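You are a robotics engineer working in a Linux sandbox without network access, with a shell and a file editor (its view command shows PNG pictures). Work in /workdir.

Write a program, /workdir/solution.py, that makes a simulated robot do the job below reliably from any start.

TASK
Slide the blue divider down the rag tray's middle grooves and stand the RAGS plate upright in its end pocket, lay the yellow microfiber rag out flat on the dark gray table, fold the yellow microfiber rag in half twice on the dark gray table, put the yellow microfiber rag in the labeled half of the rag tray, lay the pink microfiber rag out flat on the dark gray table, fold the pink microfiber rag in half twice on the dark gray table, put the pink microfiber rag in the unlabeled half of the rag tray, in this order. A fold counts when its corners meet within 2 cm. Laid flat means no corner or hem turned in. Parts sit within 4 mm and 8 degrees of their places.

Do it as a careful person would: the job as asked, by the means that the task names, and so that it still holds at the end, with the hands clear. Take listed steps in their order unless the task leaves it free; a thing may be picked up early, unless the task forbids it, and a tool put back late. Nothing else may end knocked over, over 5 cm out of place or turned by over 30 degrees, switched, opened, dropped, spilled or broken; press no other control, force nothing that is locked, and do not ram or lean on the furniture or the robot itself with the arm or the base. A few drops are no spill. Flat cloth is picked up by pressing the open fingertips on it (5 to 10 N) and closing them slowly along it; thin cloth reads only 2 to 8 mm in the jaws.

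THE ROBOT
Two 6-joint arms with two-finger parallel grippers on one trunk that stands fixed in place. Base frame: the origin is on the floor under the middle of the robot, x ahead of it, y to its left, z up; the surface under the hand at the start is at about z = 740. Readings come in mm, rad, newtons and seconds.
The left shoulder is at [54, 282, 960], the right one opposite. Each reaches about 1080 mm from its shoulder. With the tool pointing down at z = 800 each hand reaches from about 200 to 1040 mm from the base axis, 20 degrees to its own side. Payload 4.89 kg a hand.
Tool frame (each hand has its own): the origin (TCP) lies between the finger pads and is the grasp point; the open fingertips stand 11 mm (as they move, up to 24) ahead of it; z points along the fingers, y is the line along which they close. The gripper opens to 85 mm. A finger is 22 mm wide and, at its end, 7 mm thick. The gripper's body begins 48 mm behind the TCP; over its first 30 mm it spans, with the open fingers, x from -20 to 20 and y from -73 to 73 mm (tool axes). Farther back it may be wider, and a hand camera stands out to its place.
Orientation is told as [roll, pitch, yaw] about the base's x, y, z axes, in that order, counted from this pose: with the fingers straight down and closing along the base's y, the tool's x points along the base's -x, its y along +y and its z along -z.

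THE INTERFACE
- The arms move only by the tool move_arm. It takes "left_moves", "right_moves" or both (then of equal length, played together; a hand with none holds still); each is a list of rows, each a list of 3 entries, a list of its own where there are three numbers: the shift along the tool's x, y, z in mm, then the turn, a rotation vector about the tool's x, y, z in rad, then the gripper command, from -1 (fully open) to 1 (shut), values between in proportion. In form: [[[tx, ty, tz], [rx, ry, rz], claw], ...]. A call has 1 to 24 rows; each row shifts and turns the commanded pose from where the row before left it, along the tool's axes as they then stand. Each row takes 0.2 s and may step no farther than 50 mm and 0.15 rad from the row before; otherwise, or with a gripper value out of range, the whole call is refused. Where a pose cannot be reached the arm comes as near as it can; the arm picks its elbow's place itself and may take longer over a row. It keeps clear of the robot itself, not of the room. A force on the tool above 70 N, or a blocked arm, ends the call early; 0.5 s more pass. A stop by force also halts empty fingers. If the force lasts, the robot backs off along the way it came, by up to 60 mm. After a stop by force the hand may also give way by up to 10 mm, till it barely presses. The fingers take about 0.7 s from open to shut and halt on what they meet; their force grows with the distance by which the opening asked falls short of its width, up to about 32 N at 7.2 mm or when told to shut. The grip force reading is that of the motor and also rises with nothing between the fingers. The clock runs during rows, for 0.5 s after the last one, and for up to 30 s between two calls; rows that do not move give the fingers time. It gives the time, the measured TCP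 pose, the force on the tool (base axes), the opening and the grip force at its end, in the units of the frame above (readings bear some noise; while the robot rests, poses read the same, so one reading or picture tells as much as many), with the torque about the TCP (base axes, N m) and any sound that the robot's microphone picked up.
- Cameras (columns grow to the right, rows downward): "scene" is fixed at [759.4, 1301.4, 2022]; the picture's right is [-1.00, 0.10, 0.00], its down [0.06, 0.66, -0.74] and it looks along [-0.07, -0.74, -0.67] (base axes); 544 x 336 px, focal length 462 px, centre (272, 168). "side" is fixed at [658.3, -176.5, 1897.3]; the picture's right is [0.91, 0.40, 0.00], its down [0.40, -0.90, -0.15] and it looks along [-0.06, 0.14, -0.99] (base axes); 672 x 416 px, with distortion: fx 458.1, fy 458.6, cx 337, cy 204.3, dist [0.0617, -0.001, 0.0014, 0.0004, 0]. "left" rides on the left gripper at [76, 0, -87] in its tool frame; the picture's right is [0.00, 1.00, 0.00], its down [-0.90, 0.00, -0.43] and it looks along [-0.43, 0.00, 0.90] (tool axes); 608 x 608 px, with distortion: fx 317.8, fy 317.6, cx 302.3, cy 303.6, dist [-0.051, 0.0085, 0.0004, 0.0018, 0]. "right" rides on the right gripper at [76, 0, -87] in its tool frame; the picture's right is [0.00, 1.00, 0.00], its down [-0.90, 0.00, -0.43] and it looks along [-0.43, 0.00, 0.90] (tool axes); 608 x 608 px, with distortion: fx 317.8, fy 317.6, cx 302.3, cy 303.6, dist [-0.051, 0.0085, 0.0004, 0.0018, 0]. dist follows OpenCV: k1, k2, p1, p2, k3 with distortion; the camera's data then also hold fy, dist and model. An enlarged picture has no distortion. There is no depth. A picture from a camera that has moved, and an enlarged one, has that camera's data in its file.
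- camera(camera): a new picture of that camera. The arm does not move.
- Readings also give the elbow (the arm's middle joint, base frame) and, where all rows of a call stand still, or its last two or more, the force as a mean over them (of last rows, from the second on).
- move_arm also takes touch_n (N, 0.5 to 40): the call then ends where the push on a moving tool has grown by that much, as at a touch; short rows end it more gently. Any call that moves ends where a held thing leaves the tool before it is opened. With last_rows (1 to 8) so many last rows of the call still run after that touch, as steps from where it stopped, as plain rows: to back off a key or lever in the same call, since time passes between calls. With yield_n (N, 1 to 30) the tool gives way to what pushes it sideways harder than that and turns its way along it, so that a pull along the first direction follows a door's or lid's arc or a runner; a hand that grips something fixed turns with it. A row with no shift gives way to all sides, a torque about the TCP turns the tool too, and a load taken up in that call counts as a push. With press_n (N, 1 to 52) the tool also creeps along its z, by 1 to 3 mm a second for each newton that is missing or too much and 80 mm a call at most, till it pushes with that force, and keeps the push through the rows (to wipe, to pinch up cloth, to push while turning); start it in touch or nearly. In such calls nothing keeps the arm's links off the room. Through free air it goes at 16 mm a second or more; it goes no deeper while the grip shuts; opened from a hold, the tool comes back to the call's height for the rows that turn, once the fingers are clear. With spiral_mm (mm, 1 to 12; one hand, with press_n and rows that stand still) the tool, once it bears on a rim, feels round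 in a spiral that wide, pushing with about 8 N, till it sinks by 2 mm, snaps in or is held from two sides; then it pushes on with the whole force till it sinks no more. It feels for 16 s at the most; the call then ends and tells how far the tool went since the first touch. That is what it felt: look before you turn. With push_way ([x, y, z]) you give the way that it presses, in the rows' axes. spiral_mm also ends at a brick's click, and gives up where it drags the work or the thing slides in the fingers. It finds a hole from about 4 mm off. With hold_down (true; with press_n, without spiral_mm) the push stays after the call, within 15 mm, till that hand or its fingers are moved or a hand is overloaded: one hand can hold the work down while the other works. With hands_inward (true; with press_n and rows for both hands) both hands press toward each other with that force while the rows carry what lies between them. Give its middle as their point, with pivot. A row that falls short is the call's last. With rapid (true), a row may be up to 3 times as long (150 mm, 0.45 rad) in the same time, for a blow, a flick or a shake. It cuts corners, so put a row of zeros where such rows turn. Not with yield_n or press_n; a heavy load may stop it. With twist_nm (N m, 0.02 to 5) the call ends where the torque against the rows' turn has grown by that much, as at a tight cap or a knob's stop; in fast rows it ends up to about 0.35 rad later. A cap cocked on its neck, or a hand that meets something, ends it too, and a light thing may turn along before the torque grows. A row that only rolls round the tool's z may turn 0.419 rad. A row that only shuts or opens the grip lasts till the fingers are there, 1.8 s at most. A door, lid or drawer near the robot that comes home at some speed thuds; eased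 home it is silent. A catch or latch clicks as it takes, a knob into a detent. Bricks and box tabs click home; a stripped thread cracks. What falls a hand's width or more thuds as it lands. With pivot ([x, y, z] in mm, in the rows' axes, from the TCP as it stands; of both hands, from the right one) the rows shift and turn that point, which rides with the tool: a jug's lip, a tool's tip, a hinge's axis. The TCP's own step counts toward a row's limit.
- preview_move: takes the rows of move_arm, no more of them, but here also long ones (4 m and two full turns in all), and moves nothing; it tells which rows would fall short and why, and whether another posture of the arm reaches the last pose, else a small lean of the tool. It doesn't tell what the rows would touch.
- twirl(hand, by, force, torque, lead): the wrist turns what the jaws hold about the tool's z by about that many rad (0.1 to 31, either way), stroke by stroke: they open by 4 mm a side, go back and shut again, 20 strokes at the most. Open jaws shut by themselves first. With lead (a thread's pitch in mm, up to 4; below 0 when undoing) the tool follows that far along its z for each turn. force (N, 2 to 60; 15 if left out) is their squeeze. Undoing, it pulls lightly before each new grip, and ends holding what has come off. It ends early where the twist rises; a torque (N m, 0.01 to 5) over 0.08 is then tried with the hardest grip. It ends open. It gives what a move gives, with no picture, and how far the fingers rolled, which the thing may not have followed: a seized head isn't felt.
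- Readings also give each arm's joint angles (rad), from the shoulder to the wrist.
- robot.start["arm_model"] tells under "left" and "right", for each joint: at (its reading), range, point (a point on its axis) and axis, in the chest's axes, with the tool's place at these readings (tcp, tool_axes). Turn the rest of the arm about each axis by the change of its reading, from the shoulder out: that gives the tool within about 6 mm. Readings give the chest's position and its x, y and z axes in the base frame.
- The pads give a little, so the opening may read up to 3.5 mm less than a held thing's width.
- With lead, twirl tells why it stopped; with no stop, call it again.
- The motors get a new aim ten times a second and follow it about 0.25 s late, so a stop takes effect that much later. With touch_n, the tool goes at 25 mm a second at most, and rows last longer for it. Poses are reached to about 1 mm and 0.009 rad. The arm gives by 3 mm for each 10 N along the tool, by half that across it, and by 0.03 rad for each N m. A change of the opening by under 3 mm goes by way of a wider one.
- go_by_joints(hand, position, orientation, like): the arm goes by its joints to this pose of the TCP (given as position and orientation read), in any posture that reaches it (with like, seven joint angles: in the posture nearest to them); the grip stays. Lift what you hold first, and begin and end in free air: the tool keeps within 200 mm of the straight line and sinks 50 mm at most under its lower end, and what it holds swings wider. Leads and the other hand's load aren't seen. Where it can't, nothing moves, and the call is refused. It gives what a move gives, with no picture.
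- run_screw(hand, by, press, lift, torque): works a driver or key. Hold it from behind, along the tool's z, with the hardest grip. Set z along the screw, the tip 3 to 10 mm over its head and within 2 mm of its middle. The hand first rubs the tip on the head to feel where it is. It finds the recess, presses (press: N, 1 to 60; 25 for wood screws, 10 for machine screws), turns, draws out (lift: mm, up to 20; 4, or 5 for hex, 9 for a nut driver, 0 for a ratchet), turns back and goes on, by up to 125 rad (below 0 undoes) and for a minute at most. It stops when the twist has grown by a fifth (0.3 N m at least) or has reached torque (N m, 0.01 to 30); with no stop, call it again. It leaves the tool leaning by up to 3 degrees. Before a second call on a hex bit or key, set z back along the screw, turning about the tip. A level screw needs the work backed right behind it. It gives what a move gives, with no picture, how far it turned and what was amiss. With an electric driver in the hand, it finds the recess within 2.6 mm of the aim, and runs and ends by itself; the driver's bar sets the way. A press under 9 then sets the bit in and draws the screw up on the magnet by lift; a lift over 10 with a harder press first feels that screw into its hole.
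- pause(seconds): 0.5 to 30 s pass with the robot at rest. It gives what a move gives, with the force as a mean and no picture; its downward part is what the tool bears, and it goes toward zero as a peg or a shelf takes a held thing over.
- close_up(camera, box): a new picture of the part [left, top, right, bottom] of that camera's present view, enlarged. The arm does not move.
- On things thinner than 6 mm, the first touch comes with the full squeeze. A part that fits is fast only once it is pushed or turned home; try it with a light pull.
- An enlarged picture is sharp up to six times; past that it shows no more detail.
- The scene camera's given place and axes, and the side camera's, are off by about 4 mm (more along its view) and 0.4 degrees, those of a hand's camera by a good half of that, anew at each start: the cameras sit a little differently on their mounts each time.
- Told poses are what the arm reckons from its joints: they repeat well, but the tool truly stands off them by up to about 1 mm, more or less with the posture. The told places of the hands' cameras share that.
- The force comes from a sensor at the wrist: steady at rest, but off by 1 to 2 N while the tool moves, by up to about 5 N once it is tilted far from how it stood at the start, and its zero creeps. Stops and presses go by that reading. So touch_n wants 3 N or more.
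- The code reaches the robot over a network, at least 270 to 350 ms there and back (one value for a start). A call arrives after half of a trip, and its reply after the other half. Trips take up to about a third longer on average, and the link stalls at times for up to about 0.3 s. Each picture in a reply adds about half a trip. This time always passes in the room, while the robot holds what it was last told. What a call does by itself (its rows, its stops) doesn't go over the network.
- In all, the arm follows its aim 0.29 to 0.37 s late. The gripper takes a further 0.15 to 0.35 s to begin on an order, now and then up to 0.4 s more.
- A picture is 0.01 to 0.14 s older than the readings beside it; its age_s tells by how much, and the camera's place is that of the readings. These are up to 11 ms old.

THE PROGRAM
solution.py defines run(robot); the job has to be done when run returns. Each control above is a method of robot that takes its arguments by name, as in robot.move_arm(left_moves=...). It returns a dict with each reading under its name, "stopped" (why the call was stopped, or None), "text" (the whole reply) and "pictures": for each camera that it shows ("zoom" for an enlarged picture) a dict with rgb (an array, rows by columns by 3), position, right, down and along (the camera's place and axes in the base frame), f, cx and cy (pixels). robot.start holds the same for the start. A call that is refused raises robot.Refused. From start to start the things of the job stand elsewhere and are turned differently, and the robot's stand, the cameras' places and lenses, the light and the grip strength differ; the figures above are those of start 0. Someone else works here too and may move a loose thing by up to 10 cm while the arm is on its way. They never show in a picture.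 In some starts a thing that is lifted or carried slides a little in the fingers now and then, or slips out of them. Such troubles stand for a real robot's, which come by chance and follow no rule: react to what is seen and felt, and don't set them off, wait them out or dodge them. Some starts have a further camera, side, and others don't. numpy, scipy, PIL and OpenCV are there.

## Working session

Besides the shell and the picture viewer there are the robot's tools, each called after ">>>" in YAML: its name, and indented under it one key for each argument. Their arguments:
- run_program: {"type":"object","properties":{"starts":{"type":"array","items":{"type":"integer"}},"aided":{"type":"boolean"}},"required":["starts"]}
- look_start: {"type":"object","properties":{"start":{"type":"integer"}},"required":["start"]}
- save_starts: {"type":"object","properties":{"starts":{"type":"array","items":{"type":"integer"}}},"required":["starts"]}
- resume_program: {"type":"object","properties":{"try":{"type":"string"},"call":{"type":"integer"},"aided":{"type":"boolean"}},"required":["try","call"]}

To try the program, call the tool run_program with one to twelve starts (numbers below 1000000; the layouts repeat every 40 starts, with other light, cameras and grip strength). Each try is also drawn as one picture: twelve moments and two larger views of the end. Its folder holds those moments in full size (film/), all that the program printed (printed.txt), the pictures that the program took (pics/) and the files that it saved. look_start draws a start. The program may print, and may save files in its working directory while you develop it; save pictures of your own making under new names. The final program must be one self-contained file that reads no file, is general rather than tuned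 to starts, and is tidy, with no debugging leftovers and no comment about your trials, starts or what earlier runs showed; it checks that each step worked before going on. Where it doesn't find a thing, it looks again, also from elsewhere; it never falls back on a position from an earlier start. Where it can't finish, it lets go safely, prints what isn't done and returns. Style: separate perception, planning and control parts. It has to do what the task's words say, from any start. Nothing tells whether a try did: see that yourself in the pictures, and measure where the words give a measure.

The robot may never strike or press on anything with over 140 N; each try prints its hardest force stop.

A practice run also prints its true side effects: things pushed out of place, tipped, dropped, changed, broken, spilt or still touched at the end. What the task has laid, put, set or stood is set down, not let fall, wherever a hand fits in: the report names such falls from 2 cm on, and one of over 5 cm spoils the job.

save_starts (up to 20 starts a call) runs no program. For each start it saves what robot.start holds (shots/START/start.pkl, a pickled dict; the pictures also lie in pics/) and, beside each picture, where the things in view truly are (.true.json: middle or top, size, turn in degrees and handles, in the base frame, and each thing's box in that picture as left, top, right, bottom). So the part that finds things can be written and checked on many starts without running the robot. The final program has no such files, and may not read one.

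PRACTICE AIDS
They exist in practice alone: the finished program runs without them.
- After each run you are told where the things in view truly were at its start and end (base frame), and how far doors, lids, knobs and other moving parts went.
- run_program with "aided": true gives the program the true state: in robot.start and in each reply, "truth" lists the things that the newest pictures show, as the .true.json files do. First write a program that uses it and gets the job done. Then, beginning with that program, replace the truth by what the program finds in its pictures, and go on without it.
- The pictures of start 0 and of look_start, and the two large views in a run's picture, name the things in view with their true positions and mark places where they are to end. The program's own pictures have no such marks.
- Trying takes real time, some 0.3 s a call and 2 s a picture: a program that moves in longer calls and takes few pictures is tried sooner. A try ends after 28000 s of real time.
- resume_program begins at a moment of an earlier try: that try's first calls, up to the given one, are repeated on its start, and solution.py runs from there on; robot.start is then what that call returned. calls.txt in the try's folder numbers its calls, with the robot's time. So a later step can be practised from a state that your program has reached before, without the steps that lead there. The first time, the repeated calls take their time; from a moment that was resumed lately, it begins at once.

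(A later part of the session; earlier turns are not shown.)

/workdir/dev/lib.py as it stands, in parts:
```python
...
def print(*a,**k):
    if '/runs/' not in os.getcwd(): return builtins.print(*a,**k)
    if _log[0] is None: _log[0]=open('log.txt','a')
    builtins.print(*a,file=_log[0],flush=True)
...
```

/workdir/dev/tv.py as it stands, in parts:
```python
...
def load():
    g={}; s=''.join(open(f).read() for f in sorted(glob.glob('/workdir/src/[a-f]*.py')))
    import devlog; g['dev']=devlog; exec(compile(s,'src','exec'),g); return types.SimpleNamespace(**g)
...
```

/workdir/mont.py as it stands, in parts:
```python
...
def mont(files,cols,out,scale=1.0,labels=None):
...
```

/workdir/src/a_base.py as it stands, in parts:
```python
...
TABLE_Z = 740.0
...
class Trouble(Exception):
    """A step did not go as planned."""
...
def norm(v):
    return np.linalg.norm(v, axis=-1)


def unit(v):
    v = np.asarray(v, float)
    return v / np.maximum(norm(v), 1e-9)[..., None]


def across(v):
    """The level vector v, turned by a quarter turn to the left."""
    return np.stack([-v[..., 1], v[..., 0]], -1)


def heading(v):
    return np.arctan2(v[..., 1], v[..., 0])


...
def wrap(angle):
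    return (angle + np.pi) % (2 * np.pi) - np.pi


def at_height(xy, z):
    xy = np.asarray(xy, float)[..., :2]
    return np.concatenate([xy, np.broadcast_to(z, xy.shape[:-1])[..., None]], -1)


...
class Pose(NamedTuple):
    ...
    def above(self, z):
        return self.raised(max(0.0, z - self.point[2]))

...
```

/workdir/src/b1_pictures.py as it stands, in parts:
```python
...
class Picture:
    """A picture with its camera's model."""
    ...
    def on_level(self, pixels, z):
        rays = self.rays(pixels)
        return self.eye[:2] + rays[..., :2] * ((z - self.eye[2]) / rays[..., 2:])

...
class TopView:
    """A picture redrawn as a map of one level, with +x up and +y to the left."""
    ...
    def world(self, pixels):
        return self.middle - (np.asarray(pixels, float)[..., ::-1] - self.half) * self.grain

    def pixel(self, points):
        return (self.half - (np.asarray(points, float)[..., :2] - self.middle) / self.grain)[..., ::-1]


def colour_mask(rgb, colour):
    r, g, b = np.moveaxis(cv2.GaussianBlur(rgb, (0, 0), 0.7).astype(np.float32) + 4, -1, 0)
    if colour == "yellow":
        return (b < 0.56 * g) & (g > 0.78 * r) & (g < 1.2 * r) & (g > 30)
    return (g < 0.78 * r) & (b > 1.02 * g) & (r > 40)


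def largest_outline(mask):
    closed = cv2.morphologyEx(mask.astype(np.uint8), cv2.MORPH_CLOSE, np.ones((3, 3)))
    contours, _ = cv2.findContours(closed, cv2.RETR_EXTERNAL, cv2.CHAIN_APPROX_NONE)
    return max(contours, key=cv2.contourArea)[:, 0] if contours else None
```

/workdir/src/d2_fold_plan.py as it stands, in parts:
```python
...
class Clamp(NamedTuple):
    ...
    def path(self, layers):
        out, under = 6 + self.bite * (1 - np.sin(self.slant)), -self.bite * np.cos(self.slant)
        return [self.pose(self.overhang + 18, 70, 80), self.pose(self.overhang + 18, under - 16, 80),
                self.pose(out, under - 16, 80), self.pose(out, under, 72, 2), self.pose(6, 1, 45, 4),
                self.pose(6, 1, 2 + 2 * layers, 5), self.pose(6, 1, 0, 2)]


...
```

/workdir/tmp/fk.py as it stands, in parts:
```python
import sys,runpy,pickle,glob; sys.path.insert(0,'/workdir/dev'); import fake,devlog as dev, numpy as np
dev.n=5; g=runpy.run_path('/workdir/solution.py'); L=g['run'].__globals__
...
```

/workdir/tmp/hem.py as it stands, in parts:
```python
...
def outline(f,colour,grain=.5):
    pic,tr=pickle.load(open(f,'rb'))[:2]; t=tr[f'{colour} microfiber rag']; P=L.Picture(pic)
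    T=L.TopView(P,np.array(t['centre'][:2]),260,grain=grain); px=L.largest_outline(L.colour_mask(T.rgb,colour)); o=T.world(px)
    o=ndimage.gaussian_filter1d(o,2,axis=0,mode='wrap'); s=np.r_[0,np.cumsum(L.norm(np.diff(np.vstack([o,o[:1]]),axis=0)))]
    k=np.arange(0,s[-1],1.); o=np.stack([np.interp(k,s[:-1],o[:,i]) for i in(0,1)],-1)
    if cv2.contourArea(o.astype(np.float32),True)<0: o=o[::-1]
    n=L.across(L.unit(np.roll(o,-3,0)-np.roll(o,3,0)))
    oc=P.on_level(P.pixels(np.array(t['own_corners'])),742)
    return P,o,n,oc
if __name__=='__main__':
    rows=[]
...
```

View /workdir/v/a.png

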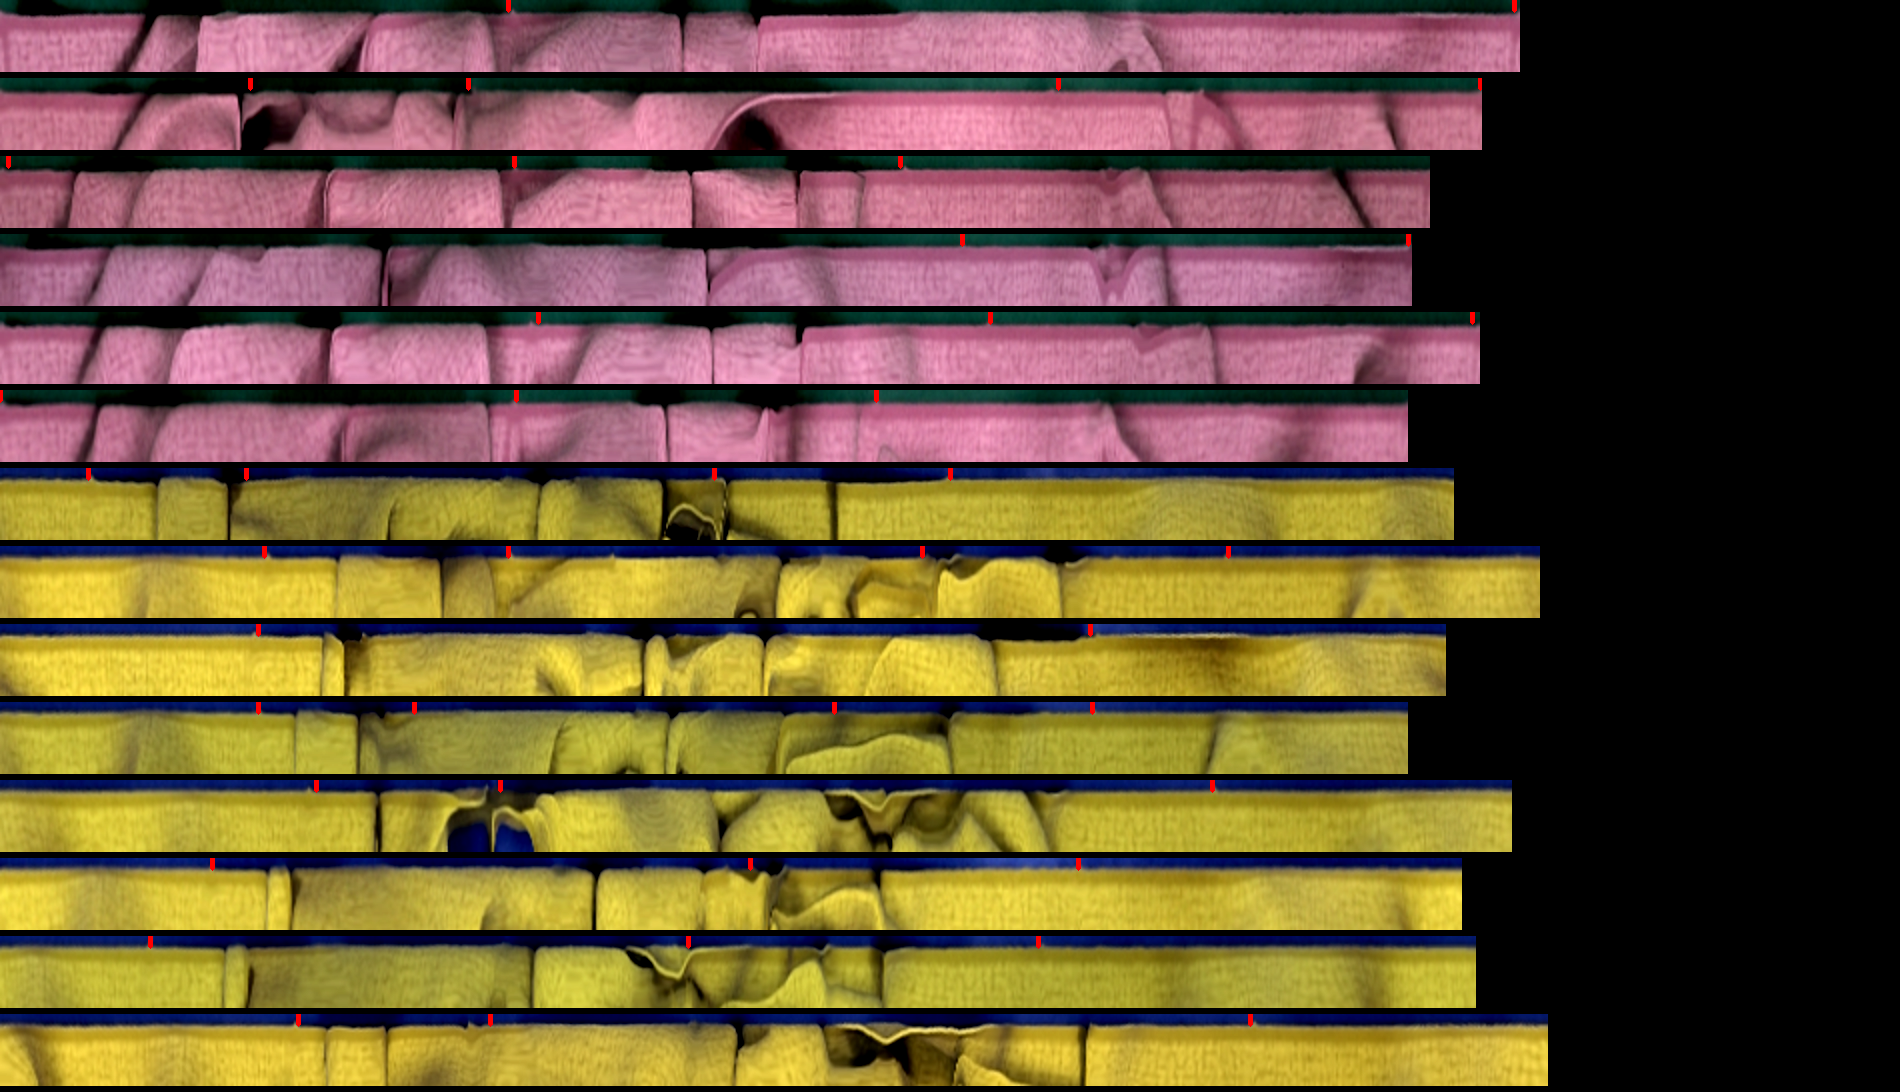

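```bash
cd /workdir; cat > src/b2_rags.py <<'E'


# ---------------------------------------------------------------- perception: rags

RAG_SIDE = 294.0


class Corner(NamedTuple):
    """A point of a rag's outline; trust tells how much it looks like one of the rag's own corners."""
    index: int
    point: np.ndarray
    inward: np.ndarray
    trust: float


class Side(NamedTuple):
    """The outline from one corner to another, with the cloth on its left."""
    first: Corner
    second: Corner
    points: np.ndarray
    hem: float

    @property
    def chord(self):
        return self.second.point - self.first.point

    @property
    def bulge(self):
        return abs((self.points - self.first.point) @ across(unit(self.chord))).max()

    @property
    def trust(self):
        return self.first.trust + self.second.trust + 1.5 * self.hem - abs(len(self.points) - RAG_SIDE + 15) / 110


def evenly_spaced(outline):
    """A closed outline, smoothed, turning left, with a point for each mm."""
    outline = ndimage.gaussian_filter1d(outline, 2, axis=0, mode="wrap")
    if cv2.contourArea(outline.astype(np.float32), True) < 0:
        outline = outline[::-1]
    run = np.cumsum(norm(outline - np.roll(outline, 1, 0)))
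    return np.stack([np.interp(np.arange(run[-1]), run, outline[:, i], period=run[-1]) for i in (0, 1)], -1)


def fit_line(points):
    """The line (a, b, c) with a x + b y + c = 0 through most of the points."""
    dx, dy, x, y = cv2.fitLine(np.asarray(points, np.float32), cv2.DIST_L1, 0, 0.01, 0.01).ravel()
    return np.array([-dy, dx, dy * x - dx * y], float)


def rag_outline(picture, colour, middle, half, grain):
    top = TopView(picture, middle, half, grain=grain)
    pixels = largest_outline(colour_mask(top.rgb, colour))
    if pixels is None or cv2.contourArea(pixels) * grain ** 2 < 4000:
        return None
    return evenly_spaced(top.world(pixels))


class RagView:
    """A rag as a hand's camera sees it from above."""

    def __init__(self, picture, colour, middle):
        self.picture, self.colour = picture, colour
        self.outline = rag_outline(picture, colour, middle, 300, 0.5)
        if self.outline is None:
            raise Trouble(f"the {colour} rag is not in view")
        self.area = cv2.contourArea(self.outline.astype(np.float32))
        self.middle = (self.outline.min(0) + self.outline.max(0)) / 2
        self.hem = self._hem()

    def _hem(self):
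        """For each point of the outline, how clearly the darker hem runs along it (0 to 1)."""
        inward = across(unit(np.roll(self.outline, -3, 0) - np.roll(self.outline, 3, 0)))
        depths = np.arange(1.5, 13, 0.5)
        colours = self.picture.colours(at_height(self.outline + inward * depths[:, None, None], TABLE_Z + 2))
        light = np.log(ndimage.gaussian_filter1d(colours[..., 1] + 1.0, 2.5, axis=1, mode="wrap"))
        rise = light[5:] - light[:-5]
        step = np.minimum(rise[:9] - np.maximum(rise[6:15], 0), 0.3 - rise[:9] / 2)
        return np.clip((step.max(0) - 0.03) / 0.04, 0, 1)

    def stretch(self, first, last):
        return np.arange(first, last) % len(self.outline)

    def corners(self):
        before, after = self.outline - np.roll(self.outline, 13, 0), np.roll(self.outline, -13, 0) - self.outline
        bend = wrap(heading(after) - heading(before))
        found = []
        for i in np.flatnonzero((bend == ndimage.maximum_filter1d(bend, 25, mode="wrap")) & (bend > 0.6)):
            arms = self.stretch(i - 27, i - 4)[::-1], self.stretch(i + 5, i + 28)
            ways = [unit(self.outline[arm[-4]] - self.outline[arm[0]]) for arm in arms]
            angle = np.arccos(ways[0] @ ways[1])
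            sharp = np.clip((bend[i] / (np.pi - angle) - 0.7) / 0.2, 0, 1)
            square = np.exp(-((angle - np.pi / 2) / 0.45) ** 2)
            hems = [self.hem[arm].mean() for arm in arms]
            trust = square * (0.5 + 0.5 * sharp) * (0.2 + 0.3 * max(hems) + 0.5 * min(hems))
            found.append(Corner(i, self.outline[i], unit(ways[0] + ways[1]), trust))
        return found

    def sides(self):
        """Stretches of the outline from corner to corner, those most like a side of the rag first."""
        found = []
        for a, b in itertools.permutations(self.corners(), 2):
            between = self.stretch(a.index, a.index + (b.index - a.index) % len(self.outline))
            if 140 < len(between) < 380 and norm(a.point - b.point) > 110:
                found.append(Side(a, b, self.outline[between], self.hem[between].mean()))
        return sorted(found, key=lambda side: -side.trust)

    def frame(self):
        """Where the outline's four sides meet: near right, far right, far left, near left."""
        corners = cv2.boxPoints(cv2.minAreaRect(self.outline.astype(np.float32))).astype(float)
        for _ in range(2):
            lines = []
            for a, b in zip(np.roll(corners, 1, 0), corners):
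                along = unit(b - a)
                share = (self.outline - a) @ along / norm(b - a)
                near = (abs(share - 0.5) < 0.35) & (abs((self.outline - a) @ across(along)) < 40)
                lines.append(fit_line(self.outline[near] if near.sum() > 20 else [a, b]))
            meets = np.cross(lines, np.roll(lines, -1, 0))
            if abs(meets[:, 2]).min() > 0.5:
                corners = meets[:, :2] / meets[:, 2:]
        corners = corners[np.argsort(heading(corners - corners.mean(0)))]
        return np.roll(corners, -np.argmin(corners @ [1, 1]), 0)

    def missing(self, corners):
        """How far the outline stays from each of these corners."""
        return norm(self.outline - corners[:, None]).min(1)
E
cat > dev/hv.py <<'E'
import sys,glob,re; sys.path.insert(0,'/workdir/dev'); from tv import *
def draw(f,half=190,grain=1.0):
    pic,tr=pickle.load(open(f,'rb'))[:2]; P=L.Picture(pic); b=f.split('/')[-1]
    c='pink' if ('pink' in b or '_P' in b) else 'yellow'; t=tr[f'{c} microfiber rag']
    v=L.RagView(P,c,np.array(t['centre'][:2])); T=L.TopView(P,v.middle,half,grain=grain); im=T.rgb[...,::-1].copy(); px=lambda p:tuple(map(int,T.pixel(p)))
    n=L.across(L.unit(np.roll(v.outline,-3,0)-np.roll(v.outline,3,0)))
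    for p,h in zip((v.outline-4*n)[::2],v.hem[::2]): cv2.circle(im,px(p),1,(int(255*(1-h)),int(255*h),0),-1)
    for q in t['own_corners']: cv2.circle(im,px(P.on_level(P.pixels(q),742)),8,(0,0,255),1)
    for k in v.corners(): cv2.putText(im,f'{k.trust:.2f}'[1:],px(k.point-k.inward*14+[-4,10]),0,.42,(255,255,255),1)
    S=v.sides()
    if S: cv2.line(im,px(S[0].first.point),px(S[0].second.point),(255,255,255),1); cv2.putText(im,' '.join(f'{s.trust:.2f}' for s in S[:3])+f' a={v.area/294**2:.2f}',(4,im.shape[0]-6),0,.45,(0,255,255),1)
    return im
if __name__=='__main__':
    fs=sys.argv[3:]; mont([draw(f,int(sys.argv[2]),int(sys.argv[2])/160) for f in fs],int(sys.argv[1]),'/workdir/v/a.png',1,[f.split('runs/')[-1][:-4] for f in fs])
E
python3 dev/hv.py 6 150 runs/028_*/*_pink.pkl runs/028_*/*_yellow.pkl
```

```text
(no output)
```

View /workdir/v/a.png

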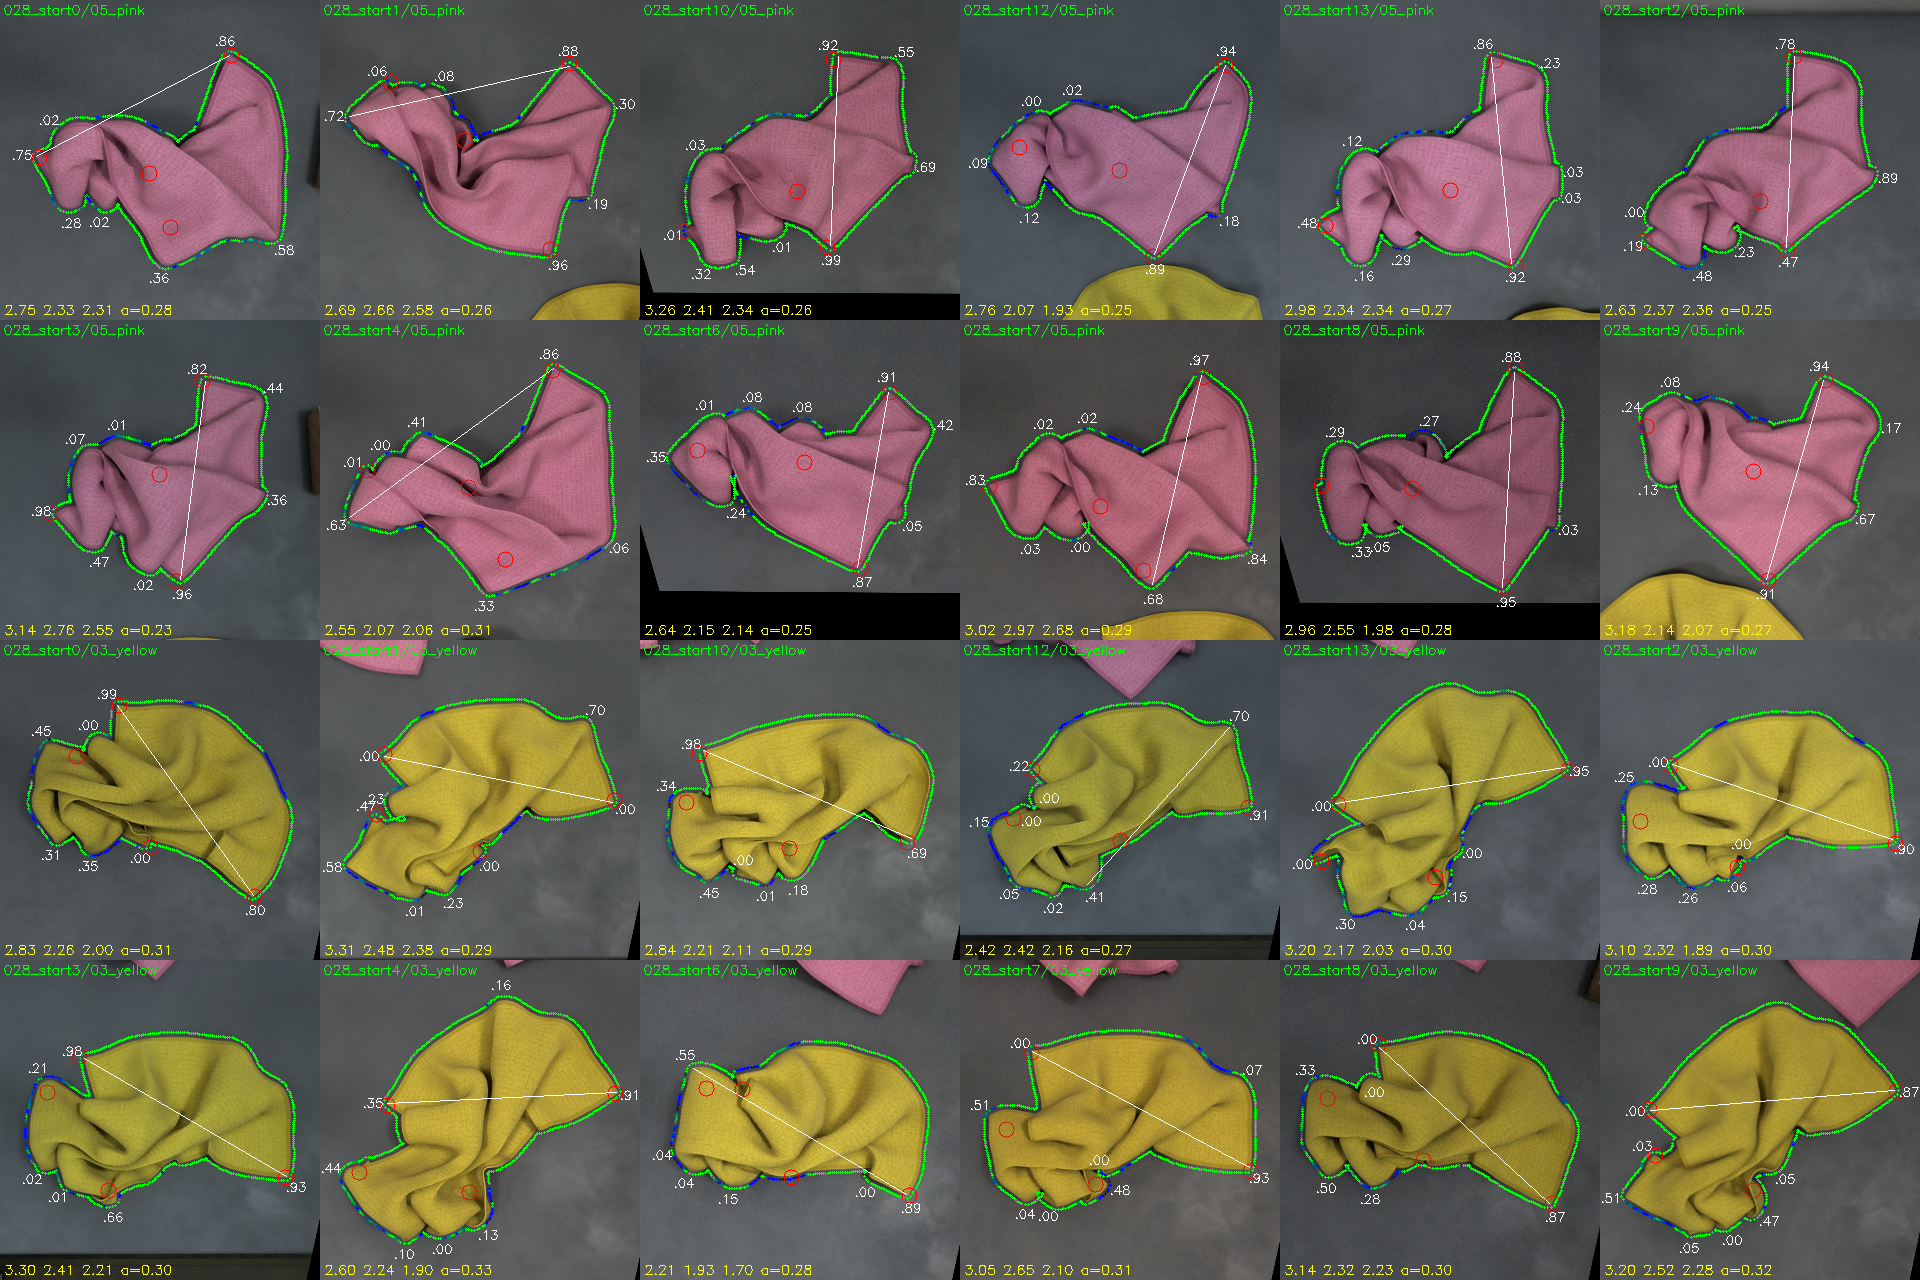

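```bash
cd /workdir; cat > tmp/hem2.py <<'E'
import sys,glob; sys.path.insert(0,'dev'); from tv import *
from scipy import ndimage
D=np.arange(1.5,13,.5); data={}
for c in('yellow','pink'):
    X=[];Yl=[]
    for f in sorted(glob.glob(f'runs/028_*/*_{c}.pkl'))+(sorted(glob.glob('runs/011_*/01_a.pkl')) if c=='yellow' else []):
        pic,tr=pickle.load(open(f,'rb')); t=tr[f'{c} microfiber rag']; P=L.Picture(pic); v=L.RagView(P,c,np.array(t['centre'][:2])); o=v.outline; N=len(o)
        oc=P.on_level(P.pixels(np.array(t['own_corners'])),742); i,j=[np.argmin(L.norm(o-oc[k])) for k in(2,3)]
        if max(L.norm(o[i]-oc[2]),L.norm(o[j]-oc[3]))>8: continue
        if c=='pink': i,j=j,i
        n=L.across(L.unit(np.roll(o,-3,0)-np.roll(o,3,0))); col=P.colours(L.at_height(o+n*D[:,None,None],742)).astype(float)+1
        lab=np.full(N,-1); lab[v.stretch(i-25,i+(j-i)%N+25)]=1
        if c=='yellow': lab[v.stretch(j+60,j+230)]=0
        else: lab[v.stretch(j+80,j+330)]=0
        X.append(col); Yl.append(lab)
    data[c]=X,Yl
def auc(a,b):
    from scipy.stats import rankdata
    r=rankdata(np.r_[a,b]); return (r[:len(a)].mean()-(len(a)+1)/2)/len(b)
def stepfit(p,order,d0s,w=.5,hi=13):
    out=[]; m=D<hi
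    for d0 in d0s:
        A=np.c_[np.vander(D[m],order+1),1/(1+np.exp(-(D[m]-d0)/w))]; out.append(np.linalg.pinv(A)[-1]@p[m])
    return np.max(out,0)
for c,(X,Yl) in data.items():
    for nm,ch in(('G',lambda x:np.log(x[...,1])),('sat',lambda x:np.log(x.min(-1)/x.max(-1)))):
      for order,d0s,hi in((0,[5.],10),(1,[4.5,5,5.5,6],10),(1,[4.5,5,5.5,6],13),(2,[4.5,5,5.5,6],13),(1,[3.5,4,4.5,5,5.5,6,6.5],11)):
        F=np.concatenate([stepfit(ch(ndimage.gaussian_filter1d(x,3.5,axis=1,mode='wrap')),order,d0s,hi=hi) for x in X]); y=np.concatenate(Yl)
        print(c,nm,order,len(d0s),hi,round(auc(F[y==1],F[y==0]),3),np.percentile(F[y==1],[10,25,50,90]).round(3).tolist(),np.percentile(F[y==0],[10,50,75,90]).round(3).tolist())
pickle.dump(data,open('tmp/hemdata.pkl','wb'))
E
python3 tmp/hem2.py
```

```text
yellow G 0 1 10 0.689 [0.019, 0.053, 0.097, 0.137] [-0.012, 0.053, 0.085, 0.125]
yellow G 1 4 10 0.703 [0.005, 0.047, 0.105, 0.172] [-0.01, 0.043, 0.081, 0.127]
yellow G 1 4 13 0.695 [0.024, 0.073, 0.122, 0.172] [-0.002, 0.057, 0.107, 0.164]
yellow G 2 4 13 0.581 [-0.082, -0.044, 0.021, 0.113] [-0.061, -0.001, 0.021, 0.054]
yellow G 1 7 11 0.75 [0.05, 0.117, 0.148, 0.188] [0.018, 0.068, 0.117, 0.181]
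yellow sat 0 1 10 0.896 [-0.01, 0.043, 0.1, 0.149] [-0.114, -0.062, -0.019, 0.055]
yellow sat 1 4 10 0.729 [-0.007, 0.036, 0.13, 0.246] [-0.012, 0.04, 0.069, 0.104]
yellow sat 1 4 13 0.879 [0.0, 0.042, 0.133, 0.206] [-0.052, -0.01, 0.017, 0.058]
yellow sat 2 4 13 0.587 [-0.07, -0.017, 0.065, 0.281] [-0.029, 0.036, 0.063, 0.099]
yellow sat 1 7 11 0.819 [0.026, 0.088, 0.173, 0.244] [-0.001, 0.044, 0.075, 0.119]
pink G 0 1 10 0.811 [0.102, 0.155, 0.186, 0.213] [-0.025, 0.087, 0.149, 0.188]
pink G 1 4 10 0.851 [0.096, 0.185, 0.229, 0.3] [-0.006, 0.061, 0.133, 0.215]
pink G 1 4 13 0.819 [0.11, 0.182, 0.219, 0.269] [-0.019, 0.078, 0.156, 0.229]
pink G 2 4 13 0.847 [0.002, 0.118, 0.191, 0.312] [-0.088, 0.003, 0.046, 0.124]
pink G 1 7 11 0.807 [0.153, 0.206, 0.233, 0.282] [0.021, 0.099, 0.182, 0.27]
pink sat 0 1 10 0.936 [0.041, 0.07, 0.082, 0.096] [-0.031, -0.01, 0.022, 0.065]
pink sat 1 4 10 0.888 [0.045, 0.086, 0.108, 0.144] [0.002, 0.025, 0.049, 0.086]
pink sat 1 4 13 0.909 [0.045, 0.081, 0.098, 0.119] [-0.014, 0.009, 0.034, 0.08]
pink sat 2 4 13 0.835 [0.014, 0.06, 0.099, 0.178] [-0.015, 0.02, 0.04, 0.071]
pink sat 1 7 11 0.885 [0.064, 0.093, 0.107, 0.128] [0.004, 0.028, 0.056, 0.097]
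```

```bash
cd /workdir; cat > tmp/hem3.py <<'E'
import pickle,numpy as np
from scipy import ndimage
from scipy.stats import rankdata
D=np.arange(1.5,13,.5); data=pickle.load(open('tmp/hemdata.pkl','rb'))
def auc(a,b):
    r=rankdata(np.r_[a,b]); return (r[:len(a)].mean()-(len(a)+1)/2)/len(b)
for c,(X,Yl) in data.items():
    y=np.concatenate(Yl); x=np.concatenate([ndimage.gaussian_filter1d(x,3,axis=1,mode='wrap') for x in X],1)
    sat=np.log(x.min(-1)/x.max(-1)); G=np.log(x[...,1]); b=lambda p,a,z:p[(D>=a)&(D<=z)].mean(0)
    for nm,F in(('2.5-4/6.5-10',b(sat,6.5,10)-b(sat,2.5,4)),('2-3.5/6.5-12',b(sat,6.5,12.5)-b(sat,2,3.5)),('2-3/7-12',b(sat,7,12.5)-b(sat,2,3)),('min',b(sat,7,12.5)-sat[(D>=2)&(D<=4.5)].min(0)),('+G',b(sat,6.5,12.5)-b(sat,2,3.5)+.3*(b(G,6,8)-b(G,2,3.5)))):
        print(c,nm,round(auc(F[y==1],F[y==0]),3),np.percentile(F[y==1],[10,25,50,90]).round(3).tolist(),np.percentile(F[y==0],[10,50,75,90]).round(3).tolist())
E
python3 tmp/hem3.py
python3 - <<'E'
p='/workdir/src/b2_rags.py'; s=open(p).read()
a=s.index('    def _hem(self)'); b=s.index('    def stretch(')
s=s[:a]+'''    def _hem(self):
        """For each point of the outline, how clearly the hem, which is of a richer colour, runs along it (0 to 1)."""
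        inward = across(unit(np.roll(self.outline, -3, 0) - np.roll(self.outline, 3, 0)))

        def paleness(depths):
            colours = self.picture.colours(at_height(self.outline + inward * depths[:, None, None], TABLE_Z + 2))
            colours = ndimage.gaussian_filter1d(colours.mean(0) + 1.0, 3, axis=0, mode="wrap")
            return np.log(colours.min(1) / colours.max(1))

        return np.clip((paleness(np.arange(6.5, 13, 0.5)) - paleness(np.arange(2, 4, 0.5)) - 0.01) / 0.05, 0, 1)

'''+s[b:]
open(p,'w').write(s)
E
python3 dev/hv.py 6 150 runs/028_*/*_pink.pkl runs/028_*/*_yellow.pkl; cp v/a.png v/b.png;  python3 dev/hv.py 6 215 runs/011_*/02_p.pkl runs/011_*/03_q.pkl
```

```text
yellow 2.5-4/6.5-10 0.882 [-0.025, 0.021, 0.093, 0.147] [-0.098, -0.049, -0.012, 0.039]
yellow 2-3.5/6.5-12 0.888 [-0.024, 0.05, 0.125, 0.176] [-0.125, -0.064, -0.017, 0.067]
yellow 2-3/7-12 0.889 [-0.025, 0.064, 0.147, 0.196] [-0.136, -0.071, -0.019, 0.083]
yellow min 0.883 [0.012, 0.115, 0.168, 0.217] [-0.076, -0.028, 0.011, 0.127]
yellow +G 0.884 [-0.019, 0.064, 0.155, 0.215] [-0.103, -0.051, -0.008, 0.091]
pink 2.5-4/6.5-10 0.935 [0.03, 0.067, 0.08, 0.096] [-0.025, -0.005, 0.011, 0.056]
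pink 2-3.5/6.5-12 0.941 [0.046, 0.08, 0.091, 0.104] [-0.033, -0.008, 0.021, 0.07]
pink 2-3/7-12 0.933 [0.053, 0.083, 0.095, 0.109] [-0.036, -0.009, 0.027, 0.075]
pink min 0.92 [0.069, 0.093, 0.102, 0.115] [-0.019, 0.003, 0.042, 0.089]
pink +G 0.922 [0.08, 0.129, 0.148, 0.168] [-0.034, 0.016, 0.053, 0.117]
```

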